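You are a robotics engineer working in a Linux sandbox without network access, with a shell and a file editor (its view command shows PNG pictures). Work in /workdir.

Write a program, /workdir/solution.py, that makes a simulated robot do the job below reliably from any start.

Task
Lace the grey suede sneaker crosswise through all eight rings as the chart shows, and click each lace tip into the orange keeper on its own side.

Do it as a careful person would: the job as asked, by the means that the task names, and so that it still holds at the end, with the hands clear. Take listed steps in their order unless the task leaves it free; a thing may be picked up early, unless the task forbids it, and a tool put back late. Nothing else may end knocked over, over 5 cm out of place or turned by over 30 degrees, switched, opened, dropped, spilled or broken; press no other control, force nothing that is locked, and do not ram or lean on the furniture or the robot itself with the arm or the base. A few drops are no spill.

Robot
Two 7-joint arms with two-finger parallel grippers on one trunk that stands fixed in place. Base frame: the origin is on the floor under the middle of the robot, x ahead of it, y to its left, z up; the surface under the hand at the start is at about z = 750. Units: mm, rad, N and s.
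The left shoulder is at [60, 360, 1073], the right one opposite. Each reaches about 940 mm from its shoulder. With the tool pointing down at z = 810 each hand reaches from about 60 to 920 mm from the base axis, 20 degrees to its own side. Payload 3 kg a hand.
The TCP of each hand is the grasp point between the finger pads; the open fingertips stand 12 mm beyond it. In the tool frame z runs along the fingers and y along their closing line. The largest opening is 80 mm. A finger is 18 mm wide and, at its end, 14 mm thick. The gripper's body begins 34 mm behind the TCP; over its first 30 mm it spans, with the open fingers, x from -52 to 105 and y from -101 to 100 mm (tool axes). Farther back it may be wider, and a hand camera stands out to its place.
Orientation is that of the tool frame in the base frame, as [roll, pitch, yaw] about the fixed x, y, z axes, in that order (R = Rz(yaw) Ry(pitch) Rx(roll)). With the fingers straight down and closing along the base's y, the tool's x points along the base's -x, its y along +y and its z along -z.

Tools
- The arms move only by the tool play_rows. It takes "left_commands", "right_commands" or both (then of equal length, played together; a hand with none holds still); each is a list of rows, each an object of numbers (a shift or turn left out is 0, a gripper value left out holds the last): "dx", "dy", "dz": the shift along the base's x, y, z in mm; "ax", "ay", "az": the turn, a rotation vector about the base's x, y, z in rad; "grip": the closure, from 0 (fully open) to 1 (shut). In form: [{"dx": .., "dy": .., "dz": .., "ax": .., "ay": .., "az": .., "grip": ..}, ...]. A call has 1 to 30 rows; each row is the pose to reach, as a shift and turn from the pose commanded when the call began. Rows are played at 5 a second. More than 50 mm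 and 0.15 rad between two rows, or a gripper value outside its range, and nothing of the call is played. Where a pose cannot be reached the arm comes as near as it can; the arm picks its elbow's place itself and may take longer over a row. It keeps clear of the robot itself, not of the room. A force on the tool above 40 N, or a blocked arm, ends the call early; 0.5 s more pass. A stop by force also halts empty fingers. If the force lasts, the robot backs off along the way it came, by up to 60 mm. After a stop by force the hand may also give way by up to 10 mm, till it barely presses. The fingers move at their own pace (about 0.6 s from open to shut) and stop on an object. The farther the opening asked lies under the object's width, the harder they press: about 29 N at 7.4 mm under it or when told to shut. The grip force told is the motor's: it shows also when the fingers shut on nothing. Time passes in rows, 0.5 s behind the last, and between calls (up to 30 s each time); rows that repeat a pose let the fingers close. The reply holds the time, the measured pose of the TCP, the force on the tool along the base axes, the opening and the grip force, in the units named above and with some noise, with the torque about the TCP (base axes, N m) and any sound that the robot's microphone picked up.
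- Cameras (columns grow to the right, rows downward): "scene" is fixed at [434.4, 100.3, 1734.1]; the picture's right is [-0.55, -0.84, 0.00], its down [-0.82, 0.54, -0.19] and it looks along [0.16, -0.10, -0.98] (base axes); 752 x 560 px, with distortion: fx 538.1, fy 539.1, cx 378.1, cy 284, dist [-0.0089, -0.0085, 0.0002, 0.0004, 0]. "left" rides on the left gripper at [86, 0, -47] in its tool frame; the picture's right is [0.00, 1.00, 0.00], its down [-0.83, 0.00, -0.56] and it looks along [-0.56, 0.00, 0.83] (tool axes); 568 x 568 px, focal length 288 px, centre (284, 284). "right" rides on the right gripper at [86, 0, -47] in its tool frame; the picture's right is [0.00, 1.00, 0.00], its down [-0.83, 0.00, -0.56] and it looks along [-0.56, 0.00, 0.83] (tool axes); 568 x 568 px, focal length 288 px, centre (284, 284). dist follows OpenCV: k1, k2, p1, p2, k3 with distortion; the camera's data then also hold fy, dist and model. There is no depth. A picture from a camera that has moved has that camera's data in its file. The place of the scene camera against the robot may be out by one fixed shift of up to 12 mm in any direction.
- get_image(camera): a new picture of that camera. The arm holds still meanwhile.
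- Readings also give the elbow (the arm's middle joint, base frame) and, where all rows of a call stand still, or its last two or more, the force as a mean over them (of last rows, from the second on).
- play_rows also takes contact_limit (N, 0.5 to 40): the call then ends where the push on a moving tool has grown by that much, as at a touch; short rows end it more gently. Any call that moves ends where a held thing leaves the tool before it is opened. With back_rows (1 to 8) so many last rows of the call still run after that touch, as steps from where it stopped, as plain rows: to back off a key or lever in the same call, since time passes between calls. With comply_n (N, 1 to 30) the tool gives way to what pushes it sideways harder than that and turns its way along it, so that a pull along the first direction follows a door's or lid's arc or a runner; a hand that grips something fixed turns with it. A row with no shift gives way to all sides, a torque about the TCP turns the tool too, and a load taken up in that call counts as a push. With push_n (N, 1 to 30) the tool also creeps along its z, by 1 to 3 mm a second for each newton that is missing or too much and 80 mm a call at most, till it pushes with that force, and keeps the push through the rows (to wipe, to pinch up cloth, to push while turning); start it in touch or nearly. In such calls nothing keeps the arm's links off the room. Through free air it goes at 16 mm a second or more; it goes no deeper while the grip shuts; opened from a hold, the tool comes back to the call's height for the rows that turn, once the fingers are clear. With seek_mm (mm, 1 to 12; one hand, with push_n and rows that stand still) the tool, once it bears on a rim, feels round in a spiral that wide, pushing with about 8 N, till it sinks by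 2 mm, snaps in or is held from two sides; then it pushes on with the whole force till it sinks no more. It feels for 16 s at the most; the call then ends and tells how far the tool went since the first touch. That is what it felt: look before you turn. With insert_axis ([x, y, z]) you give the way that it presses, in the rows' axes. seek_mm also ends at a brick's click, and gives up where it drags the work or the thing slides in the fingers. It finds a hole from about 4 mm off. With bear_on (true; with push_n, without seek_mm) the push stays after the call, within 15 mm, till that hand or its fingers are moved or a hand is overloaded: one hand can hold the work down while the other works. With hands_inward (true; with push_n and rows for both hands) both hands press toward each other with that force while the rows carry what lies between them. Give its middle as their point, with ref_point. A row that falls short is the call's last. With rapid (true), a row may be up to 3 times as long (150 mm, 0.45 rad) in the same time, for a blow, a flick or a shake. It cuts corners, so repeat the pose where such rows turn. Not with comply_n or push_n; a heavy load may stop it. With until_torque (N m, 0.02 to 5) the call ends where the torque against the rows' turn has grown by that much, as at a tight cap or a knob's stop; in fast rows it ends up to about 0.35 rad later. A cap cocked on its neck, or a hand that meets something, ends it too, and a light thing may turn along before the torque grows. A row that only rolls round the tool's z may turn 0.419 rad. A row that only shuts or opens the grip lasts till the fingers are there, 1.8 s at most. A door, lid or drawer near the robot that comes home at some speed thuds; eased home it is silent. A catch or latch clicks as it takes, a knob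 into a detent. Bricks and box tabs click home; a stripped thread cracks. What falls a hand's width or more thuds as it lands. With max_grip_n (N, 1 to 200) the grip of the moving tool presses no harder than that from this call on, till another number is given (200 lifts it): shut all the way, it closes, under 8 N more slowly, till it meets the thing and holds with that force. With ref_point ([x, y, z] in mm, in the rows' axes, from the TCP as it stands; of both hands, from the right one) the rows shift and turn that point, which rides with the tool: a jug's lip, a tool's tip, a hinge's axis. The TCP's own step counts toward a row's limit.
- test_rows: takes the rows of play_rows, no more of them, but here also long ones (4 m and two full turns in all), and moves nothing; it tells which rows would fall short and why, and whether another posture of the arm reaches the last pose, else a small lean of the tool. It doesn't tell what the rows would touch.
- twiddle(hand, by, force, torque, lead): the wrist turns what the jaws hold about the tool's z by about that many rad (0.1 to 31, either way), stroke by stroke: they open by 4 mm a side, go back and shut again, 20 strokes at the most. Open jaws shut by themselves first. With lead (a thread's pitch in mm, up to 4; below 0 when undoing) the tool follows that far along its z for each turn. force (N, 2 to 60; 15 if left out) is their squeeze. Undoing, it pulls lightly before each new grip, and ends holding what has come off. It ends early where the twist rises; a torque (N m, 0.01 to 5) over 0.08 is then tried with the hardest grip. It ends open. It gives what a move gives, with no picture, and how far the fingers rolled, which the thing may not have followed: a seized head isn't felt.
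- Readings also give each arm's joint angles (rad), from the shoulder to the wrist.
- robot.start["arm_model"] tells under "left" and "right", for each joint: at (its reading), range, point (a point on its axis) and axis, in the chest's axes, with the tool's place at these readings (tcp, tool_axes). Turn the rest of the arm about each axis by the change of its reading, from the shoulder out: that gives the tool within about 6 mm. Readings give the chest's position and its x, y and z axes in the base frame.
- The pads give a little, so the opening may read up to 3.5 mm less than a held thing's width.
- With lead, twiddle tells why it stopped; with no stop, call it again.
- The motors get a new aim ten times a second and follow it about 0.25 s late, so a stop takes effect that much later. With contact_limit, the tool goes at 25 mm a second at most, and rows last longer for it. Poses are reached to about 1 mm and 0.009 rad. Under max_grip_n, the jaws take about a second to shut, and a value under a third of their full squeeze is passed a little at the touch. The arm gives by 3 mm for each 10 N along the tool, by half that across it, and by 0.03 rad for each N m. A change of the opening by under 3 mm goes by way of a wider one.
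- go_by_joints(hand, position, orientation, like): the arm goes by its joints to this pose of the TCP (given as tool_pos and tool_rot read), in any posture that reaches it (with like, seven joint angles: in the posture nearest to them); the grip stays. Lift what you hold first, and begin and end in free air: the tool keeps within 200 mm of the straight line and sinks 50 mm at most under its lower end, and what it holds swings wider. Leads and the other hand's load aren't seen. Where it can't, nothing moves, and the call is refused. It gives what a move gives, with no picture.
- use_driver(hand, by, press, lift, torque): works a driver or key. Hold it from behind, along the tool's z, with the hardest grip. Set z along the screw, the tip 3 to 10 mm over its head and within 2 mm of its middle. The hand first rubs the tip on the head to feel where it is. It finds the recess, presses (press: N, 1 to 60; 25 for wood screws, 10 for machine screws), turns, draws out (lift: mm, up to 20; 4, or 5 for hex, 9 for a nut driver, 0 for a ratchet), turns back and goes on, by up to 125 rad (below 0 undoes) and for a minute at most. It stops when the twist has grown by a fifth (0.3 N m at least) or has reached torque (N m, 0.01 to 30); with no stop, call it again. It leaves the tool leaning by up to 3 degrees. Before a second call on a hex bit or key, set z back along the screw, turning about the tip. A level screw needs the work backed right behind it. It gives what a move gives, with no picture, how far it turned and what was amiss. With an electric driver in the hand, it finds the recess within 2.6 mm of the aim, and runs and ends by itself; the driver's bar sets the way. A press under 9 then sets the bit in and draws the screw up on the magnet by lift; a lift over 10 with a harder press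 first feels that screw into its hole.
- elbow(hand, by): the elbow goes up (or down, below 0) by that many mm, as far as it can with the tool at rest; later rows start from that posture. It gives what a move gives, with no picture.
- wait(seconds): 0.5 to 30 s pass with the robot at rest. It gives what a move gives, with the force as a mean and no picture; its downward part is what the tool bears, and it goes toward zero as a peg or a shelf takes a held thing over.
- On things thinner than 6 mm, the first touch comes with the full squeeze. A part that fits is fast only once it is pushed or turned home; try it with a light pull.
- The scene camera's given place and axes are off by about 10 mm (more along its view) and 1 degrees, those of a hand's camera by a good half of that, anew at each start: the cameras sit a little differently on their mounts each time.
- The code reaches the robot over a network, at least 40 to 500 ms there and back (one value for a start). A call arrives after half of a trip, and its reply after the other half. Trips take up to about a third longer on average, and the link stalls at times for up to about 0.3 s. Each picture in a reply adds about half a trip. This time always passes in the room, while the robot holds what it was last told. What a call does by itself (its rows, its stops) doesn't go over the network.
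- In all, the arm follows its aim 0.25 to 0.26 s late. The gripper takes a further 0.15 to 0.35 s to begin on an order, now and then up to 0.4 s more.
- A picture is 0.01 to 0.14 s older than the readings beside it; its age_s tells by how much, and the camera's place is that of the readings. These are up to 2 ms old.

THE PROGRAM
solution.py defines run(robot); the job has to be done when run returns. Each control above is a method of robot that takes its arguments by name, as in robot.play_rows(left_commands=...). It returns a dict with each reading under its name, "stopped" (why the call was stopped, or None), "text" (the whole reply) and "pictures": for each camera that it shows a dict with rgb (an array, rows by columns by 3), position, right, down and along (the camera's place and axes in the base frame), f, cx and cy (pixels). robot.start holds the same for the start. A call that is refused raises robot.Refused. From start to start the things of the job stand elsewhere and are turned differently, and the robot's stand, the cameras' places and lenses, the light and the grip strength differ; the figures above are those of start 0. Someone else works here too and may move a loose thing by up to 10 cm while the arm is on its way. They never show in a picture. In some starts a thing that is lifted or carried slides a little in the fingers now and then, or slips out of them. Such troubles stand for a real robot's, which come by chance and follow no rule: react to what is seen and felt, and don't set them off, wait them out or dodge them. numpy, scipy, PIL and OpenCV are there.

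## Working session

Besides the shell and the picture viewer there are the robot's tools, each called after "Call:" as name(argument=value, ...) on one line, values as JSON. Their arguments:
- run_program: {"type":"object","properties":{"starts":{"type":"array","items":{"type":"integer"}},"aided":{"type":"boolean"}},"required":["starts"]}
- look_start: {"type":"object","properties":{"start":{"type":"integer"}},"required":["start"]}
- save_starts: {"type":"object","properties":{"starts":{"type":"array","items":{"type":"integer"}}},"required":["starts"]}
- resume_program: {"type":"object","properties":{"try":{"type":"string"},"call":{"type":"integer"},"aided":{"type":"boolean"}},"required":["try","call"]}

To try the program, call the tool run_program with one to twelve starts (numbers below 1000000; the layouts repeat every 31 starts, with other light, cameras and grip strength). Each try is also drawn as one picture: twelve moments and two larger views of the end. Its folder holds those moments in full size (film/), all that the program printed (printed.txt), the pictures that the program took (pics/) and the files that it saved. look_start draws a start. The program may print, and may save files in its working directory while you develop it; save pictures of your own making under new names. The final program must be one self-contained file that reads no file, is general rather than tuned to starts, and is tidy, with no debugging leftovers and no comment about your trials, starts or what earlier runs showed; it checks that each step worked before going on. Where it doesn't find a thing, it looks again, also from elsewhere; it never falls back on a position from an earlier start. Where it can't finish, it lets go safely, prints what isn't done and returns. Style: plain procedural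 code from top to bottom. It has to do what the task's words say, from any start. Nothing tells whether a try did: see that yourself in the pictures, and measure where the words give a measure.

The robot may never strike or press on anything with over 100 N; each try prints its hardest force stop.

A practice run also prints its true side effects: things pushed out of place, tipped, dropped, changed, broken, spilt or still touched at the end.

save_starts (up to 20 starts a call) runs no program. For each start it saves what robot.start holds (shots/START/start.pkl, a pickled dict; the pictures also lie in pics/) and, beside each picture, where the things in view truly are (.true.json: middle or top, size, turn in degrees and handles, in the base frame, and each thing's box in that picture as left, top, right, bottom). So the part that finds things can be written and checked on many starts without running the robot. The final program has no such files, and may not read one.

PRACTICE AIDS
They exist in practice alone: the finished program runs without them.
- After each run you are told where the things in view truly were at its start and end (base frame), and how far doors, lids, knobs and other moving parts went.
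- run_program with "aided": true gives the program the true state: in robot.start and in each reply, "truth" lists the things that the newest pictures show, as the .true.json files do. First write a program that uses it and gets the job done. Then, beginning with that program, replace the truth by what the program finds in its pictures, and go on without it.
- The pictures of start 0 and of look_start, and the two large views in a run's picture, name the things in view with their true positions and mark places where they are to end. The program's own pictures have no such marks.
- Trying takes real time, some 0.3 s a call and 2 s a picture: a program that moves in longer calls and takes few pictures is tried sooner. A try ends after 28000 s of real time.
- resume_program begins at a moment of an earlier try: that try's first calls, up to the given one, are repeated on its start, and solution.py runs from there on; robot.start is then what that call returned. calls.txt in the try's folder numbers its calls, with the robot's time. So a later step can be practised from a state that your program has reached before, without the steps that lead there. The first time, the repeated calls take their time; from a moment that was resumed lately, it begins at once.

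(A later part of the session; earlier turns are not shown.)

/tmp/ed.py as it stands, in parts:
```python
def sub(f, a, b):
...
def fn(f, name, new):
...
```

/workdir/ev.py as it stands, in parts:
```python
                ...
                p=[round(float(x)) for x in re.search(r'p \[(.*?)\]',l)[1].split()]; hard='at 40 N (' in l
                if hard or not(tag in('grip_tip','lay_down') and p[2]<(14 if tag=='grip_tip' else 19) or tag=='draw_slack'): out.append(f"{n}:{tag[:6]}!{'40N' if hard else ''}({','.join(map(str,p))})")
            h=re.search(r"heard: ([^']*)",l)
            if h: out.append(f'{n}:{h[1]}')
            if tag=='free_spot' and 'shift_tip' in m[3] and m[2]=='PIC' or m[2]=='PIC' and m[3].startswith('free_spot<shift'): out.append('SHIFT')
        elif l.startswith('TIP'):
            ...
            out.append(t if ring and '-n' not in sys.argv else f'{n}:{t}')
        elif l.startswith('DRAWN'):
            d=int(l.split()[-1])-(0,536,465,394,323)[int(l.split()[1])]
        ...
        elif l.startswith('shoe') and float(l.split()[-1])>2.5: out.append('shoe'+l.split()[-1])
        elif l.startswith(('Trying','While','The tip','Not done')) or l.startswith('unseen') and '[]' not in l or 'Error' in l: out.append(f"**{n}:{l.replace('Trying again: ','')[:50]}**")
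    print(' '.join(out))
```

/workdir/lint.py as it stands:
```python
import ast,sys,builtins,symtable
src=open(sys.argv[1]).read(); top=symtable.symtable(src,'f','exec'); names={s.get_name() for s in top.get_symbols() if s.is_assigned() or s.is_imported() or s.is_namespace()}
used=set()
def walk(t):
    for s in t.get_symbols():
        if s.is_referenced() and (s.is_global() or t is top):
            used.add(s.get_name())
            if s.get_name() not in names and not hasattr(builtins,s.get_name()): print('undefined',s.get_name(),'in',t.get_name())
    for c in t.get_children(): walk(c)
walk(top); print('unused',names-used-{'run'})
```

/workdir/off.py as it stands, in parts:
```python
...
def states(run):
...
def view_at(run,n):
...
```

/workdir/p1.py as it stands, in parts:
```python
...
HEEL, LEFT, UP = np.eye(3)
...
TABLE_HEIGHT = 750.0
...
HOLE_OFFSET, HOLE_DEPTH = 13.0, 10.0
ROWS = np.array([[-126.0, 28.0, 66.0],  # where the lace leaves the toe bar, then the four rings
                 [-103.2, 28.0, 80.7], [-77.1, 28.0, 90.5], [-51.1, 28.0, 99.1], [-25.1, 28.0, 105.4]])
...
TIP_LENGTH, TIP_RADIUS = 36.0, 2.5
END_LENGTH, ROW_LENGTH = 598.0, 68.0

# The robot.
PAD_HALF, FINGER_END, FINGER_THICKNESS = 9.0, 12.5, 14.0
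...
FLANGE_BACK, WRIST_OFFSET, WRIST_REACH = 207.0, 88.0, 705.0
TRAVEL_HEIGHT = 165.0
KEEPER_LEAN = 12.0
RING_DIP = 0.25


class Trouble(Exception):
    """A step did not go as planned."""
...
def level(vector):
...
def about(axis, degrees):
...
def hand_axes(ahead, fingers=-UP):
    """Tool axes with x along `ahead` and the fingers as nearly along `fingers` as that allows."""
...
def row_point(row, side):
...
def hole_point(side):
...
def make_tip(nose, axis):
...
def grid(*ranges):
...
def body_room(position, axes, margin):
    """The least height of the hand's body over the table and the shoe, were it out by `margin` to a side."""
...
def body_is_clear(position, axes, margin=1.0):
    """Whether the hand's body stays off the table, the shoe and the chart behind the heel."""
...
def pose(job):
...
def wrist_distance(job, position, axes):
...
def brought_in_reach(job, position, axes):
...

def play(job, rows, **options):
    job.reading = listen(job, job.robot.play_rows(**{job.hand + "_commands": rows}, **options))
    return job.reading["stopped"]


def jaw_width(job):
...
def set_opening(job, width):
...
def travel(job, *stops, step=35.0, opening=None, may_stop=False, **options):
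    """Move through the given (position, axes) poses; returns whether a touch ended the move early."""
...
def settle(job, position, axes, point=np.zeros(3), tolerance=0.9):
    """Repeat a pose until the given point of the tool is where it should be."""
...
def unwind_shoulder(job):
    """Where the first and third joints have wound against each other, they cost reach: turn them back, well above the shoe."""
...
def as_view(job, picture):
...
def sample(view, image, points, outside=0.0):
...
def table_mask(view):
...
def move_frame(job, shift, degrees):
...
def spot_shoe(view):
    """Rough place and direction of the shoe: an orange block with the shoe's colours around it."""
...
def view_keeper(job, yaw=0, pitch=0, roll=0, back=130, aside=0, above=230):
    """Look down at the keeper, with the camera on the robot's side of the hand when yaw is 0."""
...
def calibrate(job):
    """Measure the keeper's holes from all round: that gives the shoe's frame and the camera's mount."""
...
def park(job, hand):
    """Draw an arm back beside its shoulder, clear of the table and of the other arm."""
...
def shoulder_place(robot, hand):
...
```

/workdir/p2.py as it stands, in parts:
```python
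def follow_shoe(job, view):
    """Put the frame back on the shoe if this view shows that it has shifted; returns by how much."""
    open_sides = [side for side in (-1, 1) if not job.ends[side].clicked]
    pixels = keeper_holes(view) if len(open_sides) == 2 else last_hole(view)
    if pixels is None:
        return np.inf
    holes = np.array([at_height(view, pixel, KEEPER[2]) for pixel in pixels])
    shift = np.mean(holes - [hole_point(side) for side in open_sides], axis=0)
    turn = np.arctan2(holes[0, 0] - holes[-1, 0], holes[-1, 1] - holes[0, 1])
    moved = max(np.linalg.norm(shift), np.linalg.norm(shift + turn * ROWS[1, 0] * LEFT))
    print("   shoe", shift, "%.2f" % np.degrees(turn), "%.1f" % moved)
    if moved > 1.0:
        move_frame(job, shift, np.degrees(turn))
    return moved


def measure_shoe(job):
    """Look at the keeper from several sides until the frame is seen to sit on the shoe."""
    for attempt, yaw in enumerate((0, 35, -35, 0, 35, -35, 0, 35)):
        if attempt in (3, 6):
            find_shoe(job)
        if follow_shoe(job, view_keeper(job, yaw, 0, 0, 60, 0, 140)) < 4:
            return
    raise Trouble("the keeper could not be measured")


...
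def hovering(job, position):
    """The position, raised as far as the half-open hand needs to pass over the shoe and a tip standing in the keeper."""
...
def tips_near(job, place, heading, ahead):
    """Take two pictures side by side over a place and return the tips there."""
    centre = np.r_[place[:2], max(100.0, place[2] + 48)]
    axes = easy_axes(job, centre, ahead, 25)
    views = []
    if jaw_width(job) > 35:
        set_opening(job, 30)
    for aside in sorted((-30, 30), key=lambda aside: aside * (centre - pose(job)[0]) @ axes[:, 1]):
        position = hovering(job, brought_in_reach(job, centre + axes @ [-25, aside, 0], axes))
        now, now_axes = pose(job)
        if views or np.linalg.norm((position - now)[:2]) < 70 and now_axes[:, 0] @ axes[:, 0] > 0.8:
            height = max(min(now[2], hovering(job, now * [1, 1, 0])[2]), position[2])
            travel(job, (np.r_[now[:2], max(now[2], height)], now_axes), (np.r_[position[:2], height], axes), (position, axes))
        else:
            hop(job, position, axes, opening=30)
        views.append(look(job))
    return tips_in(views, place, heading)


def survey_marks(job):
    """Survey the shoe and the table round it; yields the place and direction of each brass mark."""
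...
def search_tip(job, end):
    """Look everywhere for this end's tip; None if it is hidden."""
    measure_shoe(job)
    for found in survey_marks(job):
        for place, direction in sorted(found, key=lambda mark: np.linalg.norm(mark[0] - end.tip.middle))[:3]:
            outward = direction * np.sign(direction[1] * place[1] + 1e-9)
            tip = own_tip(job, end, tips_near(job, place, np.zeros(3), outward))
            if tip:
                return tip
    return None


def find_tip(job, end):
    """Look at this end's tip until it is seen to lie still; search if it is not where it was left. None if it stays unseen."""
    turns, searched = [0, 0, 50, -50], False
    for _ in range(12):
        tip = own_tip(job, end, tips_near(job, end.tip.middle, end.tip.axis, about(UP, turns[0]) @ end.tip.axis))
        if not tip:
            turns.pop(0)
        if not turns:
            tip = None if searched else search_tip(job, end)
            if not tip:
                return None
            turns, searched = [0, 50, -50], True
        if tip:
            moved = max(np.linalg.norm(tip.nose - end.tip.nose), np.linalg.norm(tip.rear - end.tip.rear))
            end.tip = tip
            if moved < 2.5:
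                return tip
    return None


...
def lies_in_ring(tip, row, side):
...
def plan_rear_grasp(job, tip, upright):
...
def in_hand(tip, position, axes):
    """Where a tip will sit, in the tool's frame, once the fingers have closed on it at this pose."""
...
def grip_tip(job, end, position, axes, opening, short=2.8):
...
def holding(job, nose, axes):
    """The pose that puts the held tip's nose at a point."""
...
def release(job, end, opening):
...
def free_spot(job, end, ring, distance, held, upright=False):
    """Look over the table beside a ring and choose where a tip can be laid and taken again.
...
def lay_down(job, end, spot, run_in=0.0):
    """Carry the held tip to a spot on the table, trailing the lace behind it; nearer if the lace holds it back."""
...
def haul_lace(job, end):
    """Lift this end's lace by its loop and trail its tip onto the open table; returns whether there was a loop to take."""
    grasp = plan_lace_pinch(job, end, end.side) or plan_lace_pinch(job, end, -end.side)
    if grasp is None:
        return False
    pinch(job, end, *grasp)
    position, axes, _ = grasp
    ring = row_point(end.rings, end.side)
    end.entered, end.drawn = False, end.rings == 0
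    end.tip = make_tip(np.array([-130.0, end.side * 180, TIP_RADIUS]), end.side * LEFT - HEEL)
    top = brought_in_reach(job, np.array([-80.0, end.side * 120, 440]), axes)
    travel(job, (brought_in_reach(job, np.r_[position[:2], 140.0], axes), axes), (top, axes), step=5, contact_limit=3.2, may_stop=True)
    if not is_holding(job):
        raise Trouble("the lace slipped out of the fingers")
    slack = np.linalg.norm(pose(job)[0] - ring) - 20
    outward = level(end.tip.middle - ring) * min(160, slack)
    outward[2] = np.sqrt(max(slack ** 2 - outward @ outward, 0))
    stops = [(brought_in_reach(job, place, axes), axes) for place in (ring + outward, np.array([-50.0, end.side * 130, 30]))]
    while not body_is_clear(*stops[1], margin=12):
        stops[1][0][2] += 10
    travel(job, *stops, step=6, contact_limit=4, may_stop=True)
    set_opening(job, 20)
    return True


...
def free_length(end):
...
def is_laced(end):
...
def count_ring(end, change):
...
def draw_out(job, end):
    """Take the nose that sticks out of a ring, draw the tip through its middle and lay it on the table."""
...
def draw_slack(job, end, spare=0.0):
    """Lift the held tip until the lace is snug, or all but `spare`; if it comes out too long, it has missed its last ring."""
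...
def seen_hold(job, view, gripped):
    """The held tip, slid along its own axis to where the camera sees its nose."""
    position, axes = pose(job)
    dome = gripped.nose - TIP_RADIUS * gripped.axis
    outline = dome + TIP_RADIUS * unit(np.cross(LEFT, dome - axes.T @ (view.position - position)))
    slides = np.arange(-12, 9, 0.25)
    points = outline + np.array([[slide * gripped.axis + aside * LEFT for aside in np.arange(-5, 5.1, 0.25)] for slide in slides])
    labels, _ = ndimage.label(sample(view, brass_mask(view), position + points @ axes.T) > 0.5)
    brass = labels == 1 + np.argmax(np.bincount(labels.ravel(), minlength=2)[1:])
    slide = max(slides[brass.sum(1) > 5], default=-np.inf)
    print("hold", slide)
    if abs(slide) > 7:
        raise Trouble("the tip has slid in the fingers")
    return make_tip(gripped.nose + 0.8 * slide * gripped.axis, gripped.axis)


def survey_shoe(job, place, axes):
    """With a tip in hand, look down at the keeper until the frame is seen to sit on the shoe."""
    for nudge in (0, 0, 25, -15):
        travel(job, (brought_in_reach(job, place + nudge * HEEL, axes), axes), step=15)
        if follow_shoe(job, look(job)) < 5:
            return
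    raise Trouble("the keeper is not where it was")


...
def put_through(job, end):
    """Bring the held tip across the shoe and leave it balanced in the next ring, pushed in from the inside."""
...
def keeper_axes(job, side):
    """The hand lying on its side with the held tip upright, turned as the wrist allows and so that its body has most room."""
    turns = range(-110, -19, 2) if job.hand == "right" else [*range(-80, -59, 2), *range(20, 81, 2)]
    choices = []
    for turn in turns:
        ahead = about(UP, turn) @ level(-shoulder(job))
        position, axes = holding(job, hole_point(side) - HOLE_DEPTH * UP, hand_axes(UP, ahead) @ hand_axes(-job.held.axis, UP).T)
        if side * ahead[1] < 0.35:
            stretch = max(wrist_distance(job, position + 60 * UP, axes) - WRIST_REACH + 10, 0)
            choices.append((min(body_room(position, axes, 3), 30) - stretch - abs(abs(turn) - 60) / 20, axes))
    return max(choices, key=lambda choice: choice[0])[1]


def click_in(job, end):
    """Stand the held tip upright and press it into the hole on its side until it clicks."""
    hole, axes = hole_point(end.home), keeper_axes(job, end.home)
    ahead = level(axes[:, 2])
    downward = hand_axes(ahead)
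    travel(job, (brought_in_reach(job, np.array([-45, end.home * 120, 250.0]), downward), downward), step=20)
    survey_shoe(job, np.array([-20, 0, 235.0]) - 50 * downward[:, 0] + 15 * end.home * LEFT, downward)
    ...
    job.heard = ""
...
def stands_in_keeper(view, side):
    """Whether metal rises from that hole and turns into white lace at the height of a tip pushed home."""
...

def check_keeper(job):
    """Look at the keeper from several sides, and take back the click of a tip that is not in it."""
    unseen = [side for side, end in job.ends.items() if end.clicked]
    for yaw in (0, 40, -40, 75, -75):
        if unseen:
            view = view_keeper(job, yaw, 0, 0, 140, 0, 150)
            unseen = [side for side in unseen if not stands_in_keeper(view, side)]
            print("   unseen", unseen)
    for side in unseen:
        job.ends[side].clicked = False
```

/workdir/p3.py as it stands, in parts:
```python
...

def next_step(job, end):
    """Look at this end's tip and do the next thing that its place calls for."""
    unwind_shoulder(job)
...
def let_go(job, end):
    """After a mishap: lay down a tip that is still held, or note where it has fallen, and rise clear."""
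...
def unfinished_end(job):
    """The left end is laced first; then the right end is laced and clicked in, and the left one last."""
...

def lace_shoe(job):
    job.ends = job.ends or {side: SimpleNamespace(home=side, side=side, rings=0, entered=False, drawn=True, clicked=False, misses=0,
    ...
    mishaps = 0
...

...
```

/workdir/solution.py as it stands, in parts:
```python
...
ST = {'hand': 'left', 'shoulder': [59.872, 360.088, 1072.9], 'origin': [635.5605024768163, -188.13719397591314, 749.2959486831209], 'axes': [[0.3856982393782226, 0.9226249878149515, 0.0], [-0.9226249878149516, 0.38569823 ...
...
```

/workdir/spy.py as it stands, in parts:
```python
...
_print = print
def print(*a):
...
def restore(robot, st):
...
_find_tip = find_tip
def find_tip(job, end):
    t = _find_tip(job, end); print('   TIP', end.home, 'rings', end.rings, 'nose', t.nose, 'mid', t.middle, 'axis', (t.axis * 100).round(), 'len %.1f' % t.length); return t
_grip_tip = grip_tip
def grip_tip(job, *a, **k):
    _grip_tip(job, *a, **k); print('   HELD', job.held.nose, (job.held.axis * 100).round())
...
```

```bash
cd /workdir && cat > /tmp/e.py <<'E'
exec(open('/tmp/ed.py').read())
fn('p2.py','click_in','''
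def press_home(job, point, axes):
    """Lower the held tip onto a point of the keeper and on into it; returns whether it clicked."""
    job.heard = ""
    above = holding(job, point + 4 * UP, axes)
    if not travel(job, above, step=5, contact_limit=9, may_stop=True):
        settle(job, *above, point=job.held.nose)
        for beyond in (-3, 0.5, 2, 3.5, 5, 7):
            touched = travel(job, holding(job, point - (HOLE_DEPTH + beyond) * UP, axes), step=1.2, contact_limit=9, may_stop=True)
            if heard_click(job) or touched and beyond < 0:
                break
    return heard_click(job)


def click_in(job, end):
    """Stand the held tip upright and press it into the hole on its side, feeling round for it, until it clicks."""
    hole, axes = hole_point(end.home), keeper_axes(job, end.home)
    ahead = level(axes[:, 2])
    downward = hand_axes(ahead)
    travel(job, (brought_in_reach(job, np.array([-45, end.home * 120, 250.0]), downward), downward), step=20)
    survey_shoe(job, np.array([-20, 0, 235.0]) - 50 * downward[:, 0] + 15 * end.home * LEFT, downward)
    travel(job, holding(job, hole + 75 * UP - 30 * ahead, axes), holding(job, hole + 25 * UP, axes), step=12)
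    for offset in [np.zeros(3)] + [2.8 * about(UP, angle) @ ahead for angle in (0, 120, 240, 60, 180, 300)]:
        end.clicked = press_home(job, hole + offset, axes)
        position, now_axes = pose(job)
        if end.clicked:
            job.travel_height = TRAVEL_HEIGHT + 65
            release(job, end, 11)
            back = position - 45 * now_axes[:, 2]
            return travel(job, (back, now_axes), (back - 30 * ahead + 100 * UP, now_axes), step=8)
        clear = max(position[2], holding(job, hole, axes)[0][2]) + 6
        travel(job, (np.r_[position[:2], clear], axes), step=5)
    travel(job, holding(job, hole + 45 * UP, axes), step=6)
    raise Trouble("the tip does not click into the keeper")
''')
sub('p1.py','''def play(job, rows''','''def heard_click(job):
    return bool(re.search("snap|click", job.heard))


def play(job, rows''')
sub('p2.py','''        if side * ahead[1] < 0.35:
            stretch = max(wrist_distance(job, position + 60 * UP, axes) - WRIST_REACH + 10, 0)
            choices.append((min(body_room(position, axes, 3), 30) - stretch - abs(abs(turn) - 60) / 20, axes))
''','''        stretch = max(wrist_distance(job, position + 60 * UP, axes) - WRIST_REACH + 10, 0)
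        over_other_hole = side * ahead[1] > 0.35
        choices.append((min(body_room(position, axes, 3), 30) - stretch - abs(abs(turn) - 60) / 20 - 1000 * over_other_hole, axes))
''')
fn('p2.py','check_keeper','''
def check_keeper(job):
    """Look at the keeper from several sides; a tip that is not seen in it is searched for, to be clicked in again."""
    unseen = list(job.ends.values())
    for yaw in (0, 40, -40, 75, -75):
        if unseen:
            view = view_keeper(job, yaw, 0, 0, 140, 0, 150)
            unseen = [end for end in unseen if not stands_in_keeper(view, end.home)]
    for end in unseen:
        tip = search_tip(job, end)
        if tip and np.linalg.norm(tip.middle - hole_point(end.home)) > 25:
            end.tip, end.clicked = tip, False
        else:
            print(f"The {SIDE_NAMES[end.home]} tip has clicked and lies nowhere else, but is not plainly seen in the keeper.")
''')
sub('p1.py','END_LENGTH, ROW_LENGTH = 598.0, 68.0\n','END_LENGTH, ROW_LENGTH = 598.0, 68.0\nSIDE_NAMES = {1: "left", -1: "right"}\n')
sub('p1.py','RING_DIP = 0.25\n','RING_DIP = 0.25\nMOST_STEPS, MOST_MISHAPS = 90, 14\n')
sub('p2.py','''    measure_shoe(job)
    for found in survey_marks(job):''','''    for found in survey_marks(job):''')
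sub('p2.py','''        if not turns:
            tip = None if searched else search_tip(job, end)
            if not tip:
                return None
            turns, searched = [0, 50, -50], True
''','''        if not turns and not searched:
            measure_shoe(job)
            tip, turns, searched = search_tip(job, end), [0, 50, -50], True
            if not tip:
                break
        if not turns:
            break
''')
sub('p2.py','''    views = []
    if jaw_width(job) > 35:
        set_opening(job, 30)
    for aside in sorted((-30, 30), key=lambda aside: aside * (centre - pose(job)[0]) @ axes[:, 1]):
        position = hovering(job, brought_in_reach(job, centre + axes @ [-25, aside, 0], axes))
''','''    offsets, views = [axes @ [-25, aside, 0] for aside in (-30, 30)], []
    for offset in offsets:
        centre = brought_in_reach(job, centre + offset, axes) - offset
    if jaw_width(job) > 35:
        set_opening(job, 30)
    for offset in sorted(offsets, key=lambda offset: offset @ (centre - pose(job)[0])):
        position = hovering(job, centre + offset)
''')
sub('p2.py','''    stops = [(brought_in_reach(job, place, axes), axes) for place in (ring + outward, np.array([-50.0, end.side * 130, 30]))]
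    while not body_is_clear(*stops[1], margin=12):
        stops[1][0][2] += 10
    travel(job, *stops, step=6, contact_limit=4, may_stop=True)
''','''    low = brought_in_reach(job, np.array([-50.0, end.side * 130, 30]), axes)
    low[2] += max(12 - body_room(low, axes, 12), 0)
    travel(job, (brought_in_reach(job, ring + outward, axes), axes), (low, axes), step=6, contact_limit=4, may_stop=True)
''')
sub('p2.py','''    for nudge in (0, 0, 25, -15):
        travel(job, (brought_in_reach(job, place + nudge * HEEL, axes), axes), step=15)
''','''    for nudge in (0 * HEEL, 0 * HEEL, 25 * HEEL, -15 * HEEL + 25 * axes[:, 0], 10 * HEEL - 30 * axes[:, 0]):
        travel(job, (brought_in_reach(job, place + nudge, axes), axes), step=15)
''')
sub('p2.py','''    print("   shoe", shift, "%.2f" % np.degrees(turn), "%.1f" % moved)
''','')
sub('p2.py','''    print("hold", slide)
''','')
fn('p1.py','begin','''
def choose_arm(job):
    """Find the shoe in the scene picture, choose the arm for it and draw the other one back."""
    found = spot_shoe(as_view(job, job.robot.start["pictures"]["scene"]))
    if not found:
        park(job, "left")
        park(job, "right")
        found = spot_shoe(as_view(job, job.robot.get_image(camera="scene")["pictures"]["scene"]))
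    if not found:
        raise Trouble("the sneaker is not to be seen")
    move_frame(job, *found)
    left, right = (np.linalg.norm((shoulder_place(job.robot, hand) - job.origin)[:2]) for hand in ("left", "right"))
    job.hand = "left" if left < max(815, right) else "right"
    job.shoulder = shoulder_place(job.robot, job.hand)
    park(job, "right" if job.hand == "left" else "left")
''')
fn('p3.py','next_step','''
def free_tip(job, end, seen):
    """Bring a tip that lies badly onto the open table, by the tip itself or by its lace; a miss changes the way."""
    on_shoe = end.drawn and end.tip.middle[2] > 15
    ways = [haul_lace] if not seen else [haul_lace, shift_tip] if (end.misses + on_shoe) % 2 else [shift_tip, haul_lace]
    if not any(way(job, end) for way in ways):
        end.misses = 0
        raise Trouble("a lace tip lies where the hand cannot take it" if seen else "a lace tip is not to be seen")


def next_step(job, end):
    """Look at this end's tip and do the next thing that its place calls for."""
    unwind_shoulder(job)
    tip = find_tip(job, end)
    if tip is None:
        return free_tip(job, end, seen=False)
    if end.entered and lies_in_ring(tip, end.rings + 1, -end.side):
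        return draw_out(job, end)
    if end.entered and -end.side * tip.rear[1] > ROWS[0, 1]:
        count_ring(end, 1)
    end.entered = False
    laced = is_laced(end)
    grasp = plan_rear_grasp(job, tip, upright=laced) if end.misses < 2 else None
    if grasp is None:
        return free_tip(job, end, seen=True)
    if end.rings == 4 and not laced:
        parking = free_spot(job, end, row_point(4, end.side), free_length(end) - 60, in_hand(tip, *grasp[:2]), upright=True)
    grip_tip(job, end, *grasp)
    if end.drawn:
        position, axes = pose(job)
        travel(job, (brought_in_reach(job, np.r_[position[:2], 150.0], axes), axes), step=12)
    else:
        # The first end's long first loop would fall on the other end, so part of it waits for the next ring.
        draw_slack(job, end, spare=140.0 if end.home == 1 and end.rings == 1 else 0.0)
        end.drawn = True
    if laced:
        click_in(job, end)
    elif end.rings == 4:
        lay_down(job, end, parking, run_in=60)
    else:
        put_through(job, end)
''')
s=open('p3.py').read()
s=s[:s.index('def lace_shoe')]+'''def loose_end(side):
    """An end of the lace before any ring; its tip is first looked for on the table beside the toe."""
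    beside_toe = make_tip(np.array([ROWS[0, 0] - TIP_LENGTH, side * 130, TIP_RADIUS]), -HEEL)
    return SimpleNamespace(home=side, side=side, tip=beside_toe, rings=0, entered=False, drawn=True, clicked=False, misses=0)


def lace_shoe(job):
    mishaps = 0
    for _ in range(MOST_STEPS):
        end = unfinished_end(job)
        if end is None or mishaps > MOST_MISHAPS:
            break
        try:
            next_step(job, end)
            if unfinished_end(job) is None:
                check_keeper(job)
        except (Trouble, job.robot.Refused) as trouble:
            print(f"Trying again: {trouble}.")
            mishaps += 1
            try:
                let_go(job, end)
                if unfinished_end(job):
                    measure_shoe(job)
            except (Trouble, job.robot.Refused) as trouble:
                print(f"While recovering: {trouble}.")


def withdraw(job):
    """Open the fingers and take the hand clear of the shoe and the lace."""
    job.held = None
    try:
        set_opening(job, max(jaw_width(job), 14))
        park(job, job.hand)
    except (Trouble, job.robot.Refused) as trouble:
        print(f"The arm could not be drawn back: {trouble}.")


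def report(job):
    if not job.ends:
        print("Not done: the lacing was not begun.")
    for side, end in job.ends.items():
        if not end.clicked:
            print(f"Not done: the {SIDE_NAMES[side]} end is through {end.rings} of its 4 rings, and its tip is not in the keeper.")


def run(robot):
    job = SimpleNamespace(robot=robot, reading=robot.start, hand="left", shoulder=shoulder_place(robot, "left"),
                          origin=TABLE_HEIGHT * UP, axes=np.eye(3), mount=np.zeros(6), held=None, ends={},
                          heard="", travel_height=TRAVEL_HEIGHT)
    try:
        choose_arm(job)
        calibrate(job)
        job.ends = {side: loose_end(side) for side in SIDE_NAMES}
        lace_shoe(job)
    except (Trouble, robot.Refused) as trouble:
        print(f"Giving up: {trouble}.")
    withdraw(job)
    report(job)
'''
open('p3.py','w').write(s)
# spy
sub('spy.py','''    t = _find_tip(job, end); print(''','''    t = _find_tip(job, end)
    if t is None: return print('   NOTIP', end.home)
    print(''')
open('spy.py','a').write('''_follow_shoe = follow_shoe
def follow_shoe(job, view):
    o, a = job.origin, job.axes; m = _follow_shoe(job, view)
    print('   shoe', a.T @ (job.origin - o), '%.1f' % min(m, 999)); return m
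_seen_hold = seen_hold
def seen_hold(job, view, gripped):
    t = _seen_hold(job, view, gripped); print('hold %.1f' % ((t.nose - gripped.nose) @ gripped.axis / 0.8)); return t
_report = report
def report(job):
    _report(job); _print([(e.rings, e.clicked) for e in job.ends.values()])
MOST_MISHAPS = 6
''')
sub('ev.py',"""            if tag=='free_spot' and""","""            if m[2]=='PIC' and m[3].startswith('lace_on_table') and (not out or out[-1]!='HAUL'): out.append('HAUL')
            if tag=='free_spot' and""")
sub('ev.py',"""        elif l.startswith('DRAWN')""","""        elif l.startswith('NOTIP'): out.append(f'{n}:NOTIP')
        elif l.startswith('DRAWN')""")
sub('ev.py',"not(tag in('grip_tip','lay_down') and p[2]<(14 if tag=='grip_tip' else 19)","not(tag in('lower_fingers','lay_down') and p[2]<(16 if tag=='lower_fingers' else 19)")
sub('ev.py',"('Trying','While','The tip','Not done')","('Trying','While','The ','Not done','Giving')")
E
python3 /tmp/e.py; cat p1.py p2.py p3.py > /tmp/all.py; python3 lint.py /tmp/all.py
cat > x8.py <<'E'


def main(robot):
    job = restore(robot, ST)
    lace_shoe(job)
    withdraw(job)
    report(job)
E
./mk.sh x8.py 022_start0 306; grep -n "ST =" solution.py | cut -c1-50
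```

```text
unused set()
1315:ST = {'hand': 'left', 'shoulder': [60.1720000
```

```bash
cd /workdir && cat > mk2.py <<'E'
# mk2.py RUN:CALL ...   dev build that resumes the job from any of these moments (picked by the clock)
import sys,re
from off import states
sts={}
for a in sys.argv[1:]:
    r,c=a.split(':'); c=int(c); st=states('runs/'+r)
    t=float(next(l.split()[1] for l in open(f'runs/{r}/calls.txt') if l.split()[0]==str(c)))
    sts[t]=st[max(k for k in st if k<=c)]
s=open('p1.py').read()+open('p2.py').read()+open('p3.py').read().replace('def run(robot)','def main(robot)')
s+=f'''

STS = {sts!r}
def main(robot):
    job = restore(robot, STS[min(STS, key=lambda t: abs(t - robot.start["clock"]))])
    lace_shoe(job)
    withdraw(job)
    report(job)
'''+open('spy.py').read()
open('solution.py','w').write(s)
E
python3 mk2.py 022_start0:306 022_start9:632 022_start25:326 022_start7:616; python3 brief.py 022_start7 612 618 f | cut -c1-100
```

```text
612 t1143 click_in p [-11.2 -10.8 148.6] az -11 F [-0.2 -0.8 0.6] w 3.8 g 33.1
613 t1144 click_in p [-11.5 -10.8 147.4] az -12 F [1.3 -2.8 7.] w 3.8 g 33.3 ['heard: snap']
614 t1146 set_opening<release<click_in p [-11.5 -10.8 147.4] az -12 F [0.4 -0.2 -0.3] w 10.8 g 0.1
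615 t1151 click_in p [-85. 3.4 254.2] az -11 F [-0.7 -0.2 0.5] w 10.8 g 0.1
616 t1157 tips_near p [-104.4 258. 98.4] az 89 F [0.2 0.3 0.6] w 29.9 g 0.1
617 PIC [([-113 331 3] 90) ([-0 -13 133] 0)]
618 t1159 tips_near p [-164.9 259.6 101.8] az 89 F [-0.2 -0.4 -0.6] w 29.9 g 0.0
```

Call:
resume_program(try="022_start0", call=306, aided=true)

```text
start 0: the program ran to its end; ended at 1298 s after 428 calls; force stops 0; side effects: none; picture: runs/026_start0/film.png
truly, at the start (base frame, mm): white shoelace middle [752.0, 16.0, 757.0]; brass lace tip middle [714.0, 116.0, 753.0], turned -153.0 degrees; white shoelace middle [534.0, -96.0, 757.0]; brass lace tip middle [474.0, -7.0, 753.0], turned -153.0 degrees; grey suede sneaker middle [639.0, -31.0, 812.0], turned -153.0 degrees; lacing chart middle [812.0, -266.0, 892.0], turned -125.0 degrees
truly, at the end (base frame, mm): white shoelace middle [657.0, -32.0, 834.0]; brass lace tip middle [671.0, -67.0, 883.0], turned 17.0 degrees; white shoelace middle [621.0, -42.0, 832.0]; brass lace tip middle [648.0, -79.0, 883.0], turned -156.0 degrees
truly, parts that move: brown card box lid flap turns from 90 (shut) to 0 (open) degrees: 0 at the start, 0 to 0 on the way, 0 at the end; brown card box lid turns from 90 (shut) to 0 (open) degrees: 0 at the start, 0 to 0 on the way, 0 at the end; brown card box right lid wing turns from 90 (shut) to 0 (open) degrees: 0 at the start, 0 to 0 on the way, 0 at the end; brown card box left lid wing turns from 90 (shut) to 0 (open) degrees: 0 at the start, 0 to 0 on the way, 0 at the end; brown card box back wall turns from 90 (shut) to 0 (open) degrees: -0 at the start, -0 to -0 on the way, -0 at the end; brown card box right back ear turns from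 90 (shut) to 0 (open) degrees: 0 at the start, 0 to 0 on the way, 0 at the end; brown card box left back ear turns from 90 (shut) to 0 (open) degrees: 0 at the start, 0 to 0 on the way, 0 at the end; brown card box right side turns from 90 (shut) to 0 (open) degrees: 0 at the start, 0 to 0 on the way, 0 at the end
[(4, True), (4, True)]
calls 428 cpu 8
```

Call:
resume_program(try="022_start9", call=632, aided=true)

```text
start 9: the program ran to its end; ended at 1557 s after 246 calls; force stops 4, the hardest at 40 N; side effects: none; picture: runs/027_start9/film.png
truly, at the start (base frame, mm): white shoelace middle [793.0, 112.0, 757.0]; brass lace tip middle [716.0, 186.0, 753.0], turned -127.0 degrees; white shoelace middle [645.0, -84.0, 757.0]; brass lace tip middle [552.0, -29.0, 753.0], turned -127.0 degrees; grey suede sneaker middle [711.0, 20.0, 812.0], turned -127.0 degrees
truly, at the end (base frame, mm): white shoelace middle [726.0, 61.0, 801.0]; brass lace tip middle [763.0, 59.0, 753.0], turned 83.0 degrees; white shoelace middle [697.0, 3.0, 834.0]; brass lace tip middle [741.0, -20.0, 883.0], turned -117.0 degrees; grey suede sneaker middle [715.0, 16.0, 812.0], turned -127.0 degrees; lacing chart middle [949.0, -189.0, 892.0], turned -131.0 degrees; brown card box lid flap middle [954.0, 325.0, 751.0], turned to 0.0 degrees (shut 90.0, open 0.0)
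truly, parts that move: brown card box lid flap turns from 90 (shut) to 0 (open) degrees: 0 at the start, 0 to 0 on the way, 0 at the end; brown card box right lid wing turns from 90 (shut) to 0 (open) degrees: 0 at the start, 0 to 0 on the way, 0 at the end; brown card box lid turns from 90 (shut) to 0 (open) degrees: 0 at the start, 0 to 0 on the way, 0 at the end; brown card box left lid wing turns from 90 (shut) to 0 (open) degrees: 0 at the start, 0 to 0 on the way, 0 at the end; brown card box back wall turns from 90 (shut) to 0 (open) degrees: -0 at the start, -0 to -0 on the way, -0 at the end; brown card box right back ear turns from 90 (shut) to 0 (open) degrees: 0 at the start, 0 to 0 on the way, 0 at the end; brown card box left back ear turns from 90 (shut) to 0 (open) degrees: 0 at the start, 0 to 0 on the way, 0 at the end
[(4, False), (4, True)]
calls 245 cpu 17
```

```bash
cd /workdir && python3 ev.py 026_start0 027_start9
```

```text
== 026_start0
B0r HAUL **32:the fingers closed on nothing.** B0r SHIFT 49:lower_!(-119,44,73) 52:shift_!(-120,43,79) **52:the arm was stopped: stopped in row 3 (left hand):** shoe3.0 74:B0(-123,-253) B0r 122:B1(-57,166) B1r 188:B2(-72,-164) B2r 233:draw_o!(-46,50,107) 247:B3(-49,157) B3r 308:B4(-22,-160) 342:B4(-111,-299) shoe999.0 shoe999.0 shoe999.0 shoe4.7 367:press_!(-1,-24,154) 370:press_!(0,-22,156) 374:snap 384:A4(-257,264) 404:press_!(-8,22,155) 407:press_!(-7,19,155) 414:press_!(-8,24,155) 422:snap
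== 027_start9
26:A4(-47,53) SHIFT 29:pinch!40N(-26,74,75) **29:the arm was stopped: stopped in row 24 (left hand)** 55:A4(-47,53) HAUL **69:the fingers closed on nothing.** 91:A4(-47,53) SHIFT 96:lower_!(-32,72,32) **96:something is in the way of the fingers.** 118:A4(-48,53,6) HAUL SHIFT 136:pinch!40N(-35,69,43) **136:the arm was stopped: stopped in row 8 (left hand):** 166:A4(-48,53,6) SHIFT 170:pinch!40N(-34,70,44) **170:the arm was stopped: stopped in row 8 (left hand):** 192:A4(-48,53,6) HAUL SHIFT 209:pinch!40N(-29,69,45) **209:the arm was stopped: stopped in row 30 (left hand)** 235:A4(-50,53,12) SHIFT 240:lower_!(-30,72,31) **240:something is in the way of the fingers.** **245:The arm could not be drawn back: -0.00374999999999** **245:Not done: the left end is through 4 of its 4 rings**
```

```bash
cd /workdir && python3 brief.py 026_start0 22 34 f | cut -c1-120; python3 brief.py 027_start9 60 70 f | cut -c1-120; python3 mp.py 3 0.8 - 026:0:15 027:9:58 027:9:121
```

```text
22 t559 lace_on_table<plan_lace_pinch<haul_lace p [-120. 113.5 235.3] az 90 F [0. 0.1 -0.7] w 79.7 g 0.2
23 PIC [([-210 233 3] 90) ([-117 27 69] 69)]
24 t562 pinch<haul_lace<<genexpr> p [-150.1 184. 29.3] az 130 F [0.6 0.7 -1.2] w 18.5 g 0.0
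27 t566 lower_fingers<pinch<haul_lace p [-149.4 183.3 12.5] az 130 F [0.4 0.1 0.7] w 18.5 g 0.0
28 t567 lower_fingers<pinch<haul_lace p [-150.2 182.8 13.9] az 130 F [-0. 0.6 -0.8] w 18.5 g 0.0
29 t568 set_opening<pinch<haul_lace p [-150.2 182.8 13.8] az 130 F [0.6 -0.9 -0.5] w 11.2 g 0.1
30 t570 lower_fingers<pinch<haul_lace p [-149.6 183.1 12.5] az 130 F [-0.4 -0.5 -0.5] w 11.2 g 0.0 STOP3 the force on th
31 t572 pinch<haul_lace<<genexpr> p [-149.6 183.1 12.6] az 130 F [0.8 0.3 0.4] w 2.7 g 8.7
32 t573 pinch<haul_lace<<genexpr> p [-149.6 183.1 12.6] az 130 F [-0.3 -1.3 -0.3] w 1.8 g 29.1
32 Trying again: the fingers closed on nothing. 
33 t574 let_go p [-149.6 183.1 12.6] az 130 F [0.1 0.9 -0.7] w 1.8 g 28.8
34 t576 set_opening<let_go p [-149.6 183.1 12.6] az 130 F [0.4 0.9 -0.5] w 13.8 g 0.0
60 t1266 lace_on_table<plan_lace_pinch<haul_lace p [-120.4 114.1 234.2] az 90 F [-0.2 -0.1 1.4] w 79.8 g 0.0
61 PIC [([-31 64 3] 90) ([0 -11 133] 0)]
62 t1269 pinch<haul_lace<<genexpr> p [-93. 111. 26.2] az 70 F [-1. -0.6 0.] w 18.5 g 0.0
64 t1272 lower_fingers<pinch<haul_lace p [-93.3 116. 14.8] az 70 F [-0.6 0.5 0.2] w 18.5 g 0.1
65 t1273 lower_fingers<pinch<haul_lace p [-93.7 113.7 13.4] az 70 F [0.4 0.2 0.5] w 18.5 g 0.0
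66 t1274 set_opening<pinch<haul_lace p [-93.6 113.7 13.5] az 70 F [-0.3 -0.1 -0.2] w 11.1 g 0.0
67 t1276 lower_fingers<pinch<haul_lace p [-92.5 113.5 12.6] az 70 F [-1. -1.2 0.1] w 11.1 g 0.0 STOP3 the force on the t
68 t1278 pinch<haul_lace<<genexpr> p [-92.7 113.5 12.7] az 70 F [0.4 -0.2 0.] w 2.4 g 9.0
69 t1280 pinch<haul_lace<<genexpr> p [-92.7 113.5 12.6] az 70 F [0.1 0.6 -0.2] w 1.2 g 41.1
69 Trying again: the fingers closed on nothing. 
70 t1281 let_go p [-92.7 113.5 12.6] az 70 F [0.2 -0.4 -0.1] w 1.2 g 40.8
```

View /tmp/m.png

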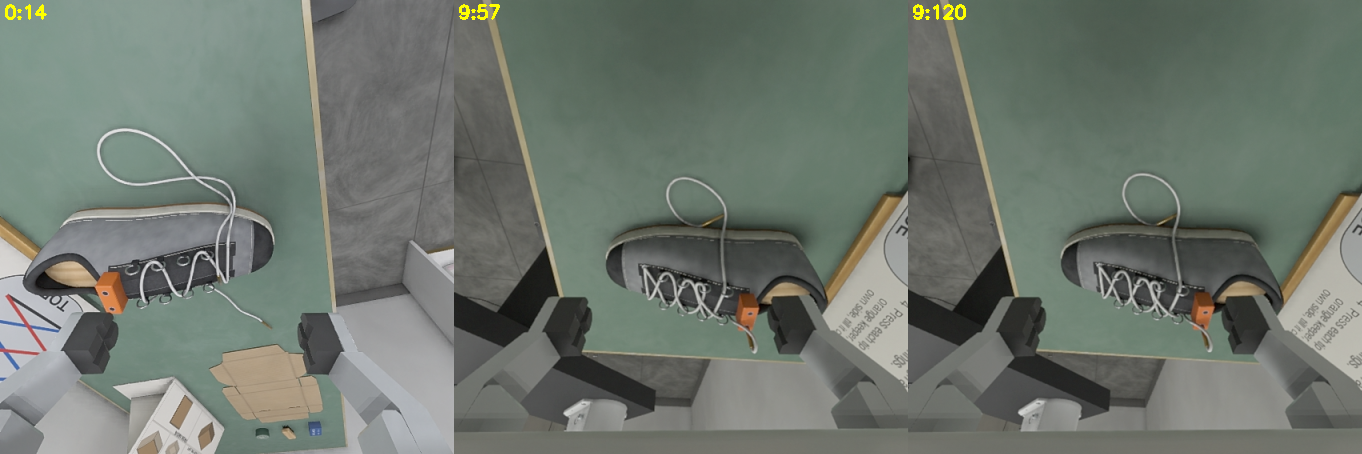

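```bash
cd /workdir && grep " PIC lace" runs/026_start0/log.txt runs/027_start9/log.txt | cut -d' ' -f1 | tr '\n' ' '; cat > /tmp/l.py <<'E'
import sys; sys.path.insert(0,'/workdir')
from off import *
ims=[]
for run,ns,side in (('runs/026_start0',(12,14,16),-1),('runs/027_start9',(57,59,61),1),('runs/027_start9',(120,122,124),1)):
    points = grid(range(-380, 141), side * np.arange(361), (2,)).reshape(-1, 361, 3)
    m=[1-sample(v,table_mask(v),points) for v in (view_at(run,n) for n in ns)]
    ims.append(cv2.resize((np.dstack(m)*255).astype(np.uint8)[200:480,20:240],None,fx=2.2,fy=2.2))
cv2.imwrite('/tmp/m.png',np.hstack(ims))
E
python3 /tmp/l.py; grep -h "grip_tip\|pinch" runs/0{19,20,22}_*/log.txt | grep -oE " w [0-2]\.[0-9] g [0-9.]+" | head
```

```text
runs/026_start0/log.txt:12 runs/026_start0/log.txt:14 runs/026_start0/log.txt:16 runs/026_start0/log.txt:19 runs/026_start0/log.txt:21 runs/026_start0/log.txt:23 runs/027_start9/log.txt:57 runs/027_start9/log.txt:59 runs/027_start9/log.txt:61 runs/027_start9/log.txt:120 runs/027_start9/log.txt:122 runs/027_start9/log.txt:124 runs/027_start9/log.txt:127 runs/027_start9/log.txt:129 runs/027_start9/log.txt:131 runs/027_start9/log.txt:194 runs/027_start9/log.txt:196 runs/027_start9/log.txt:198 runs/027_start9/log.txt:201 runs/027_start9/log.txt:203 runs/027_start9/log.txt:205  w 0.1 g 15.2
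 w 0.1 g 15.4
 w 0.0 g 14.5
 w 0.0 g 15.2
 w 0.2 g 15.4
 w 0.2 g 15.3
 w 0.1 g 9.2
 w 0.1 g 9.4
 w 0.0 g 3.2
 w 0.0 g 3.0
```

View /tmp/m.png

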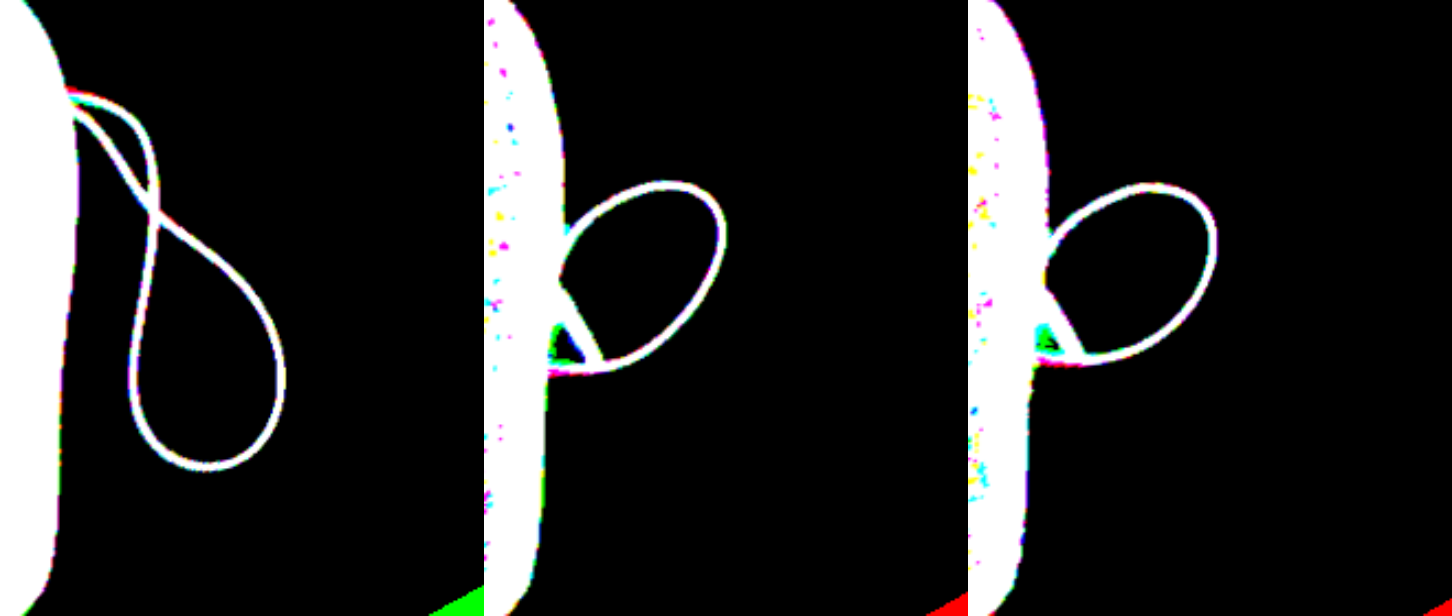

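```bash
cd /workdir && python3 brief.py 026_start0 350 366 f | cut -c1-100; python3 mp.py 4 0.65 - 026:0:355 026:0:357 026:0:359 026:0:361
```

```text
350 t1163 pinch p [-102. -270.3 14.2] az 73 F [-0.7 1. 0.8] w 4.5 g 18.4 STOP1 the held thing left t
351 t1165 pinch p [-102. -270.3 14.2] az 73 F [-0.3 0.1 -0.7] w 4.2 g 28.6
351 HELD [-27.3 0. 17.7] [-98. 0. 21.] 
352 t1168 p [-103.7 -270.7 150.3] az 73 F [0. -1. -0.4] w 4.2 g 29.0
353 t1171 click_in p [-43.9 -120.1 248.2] az 87 F [0.3 -0.8 -0.3] w 4.2 g 28.9
354 t1173 survey_shoe<click_in p [-22.1 -63.8 236.2] az 87 F [0.1 -0.5 0.1] w 4.2 g 28.9
355 PIC [([-23 -73 222] 78)]
355 shoe [0. 0. 0.] 999.0 
356 t1174 survey_shoe<click_in p [-22.3 -65.3 235.4] az 87 F [-0. -0.1 -0.9] w 4.2 g 28.5
357 PIC [([-23 -75 221] 78)]
357 shoe [0. 0. 0.] 999.0 
358 t1175 survey_shoe<click_in p [2.4 -65.9 233.5] az 86 F [0. -0.6 -0.3] w 4.2 g 29.7
359 PIC [([2 -76 219] 78)]
359 shoe [0. 0. 0.] 999.0 
360 t1177 survey_shoe<click_in p [-39.1 -41.3 235.7] az 87 F [-0. 0.6 -0.6] w 4.2 g 28.9
361 PIC [([-40 -52 222] 78)]
361 shoe [4.6 0.3 0.] 4.7 
362 t1181 click_in p [-0.9 -21.7 182.2] az 87 F [0.1 0.3 0.2] w 4.2 g 28.8
363 t1183 press_home<click_in p [0.3 -25.7 158.2] az 87 F [0. 0. -0.2] w 4.2 g 28.9
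```

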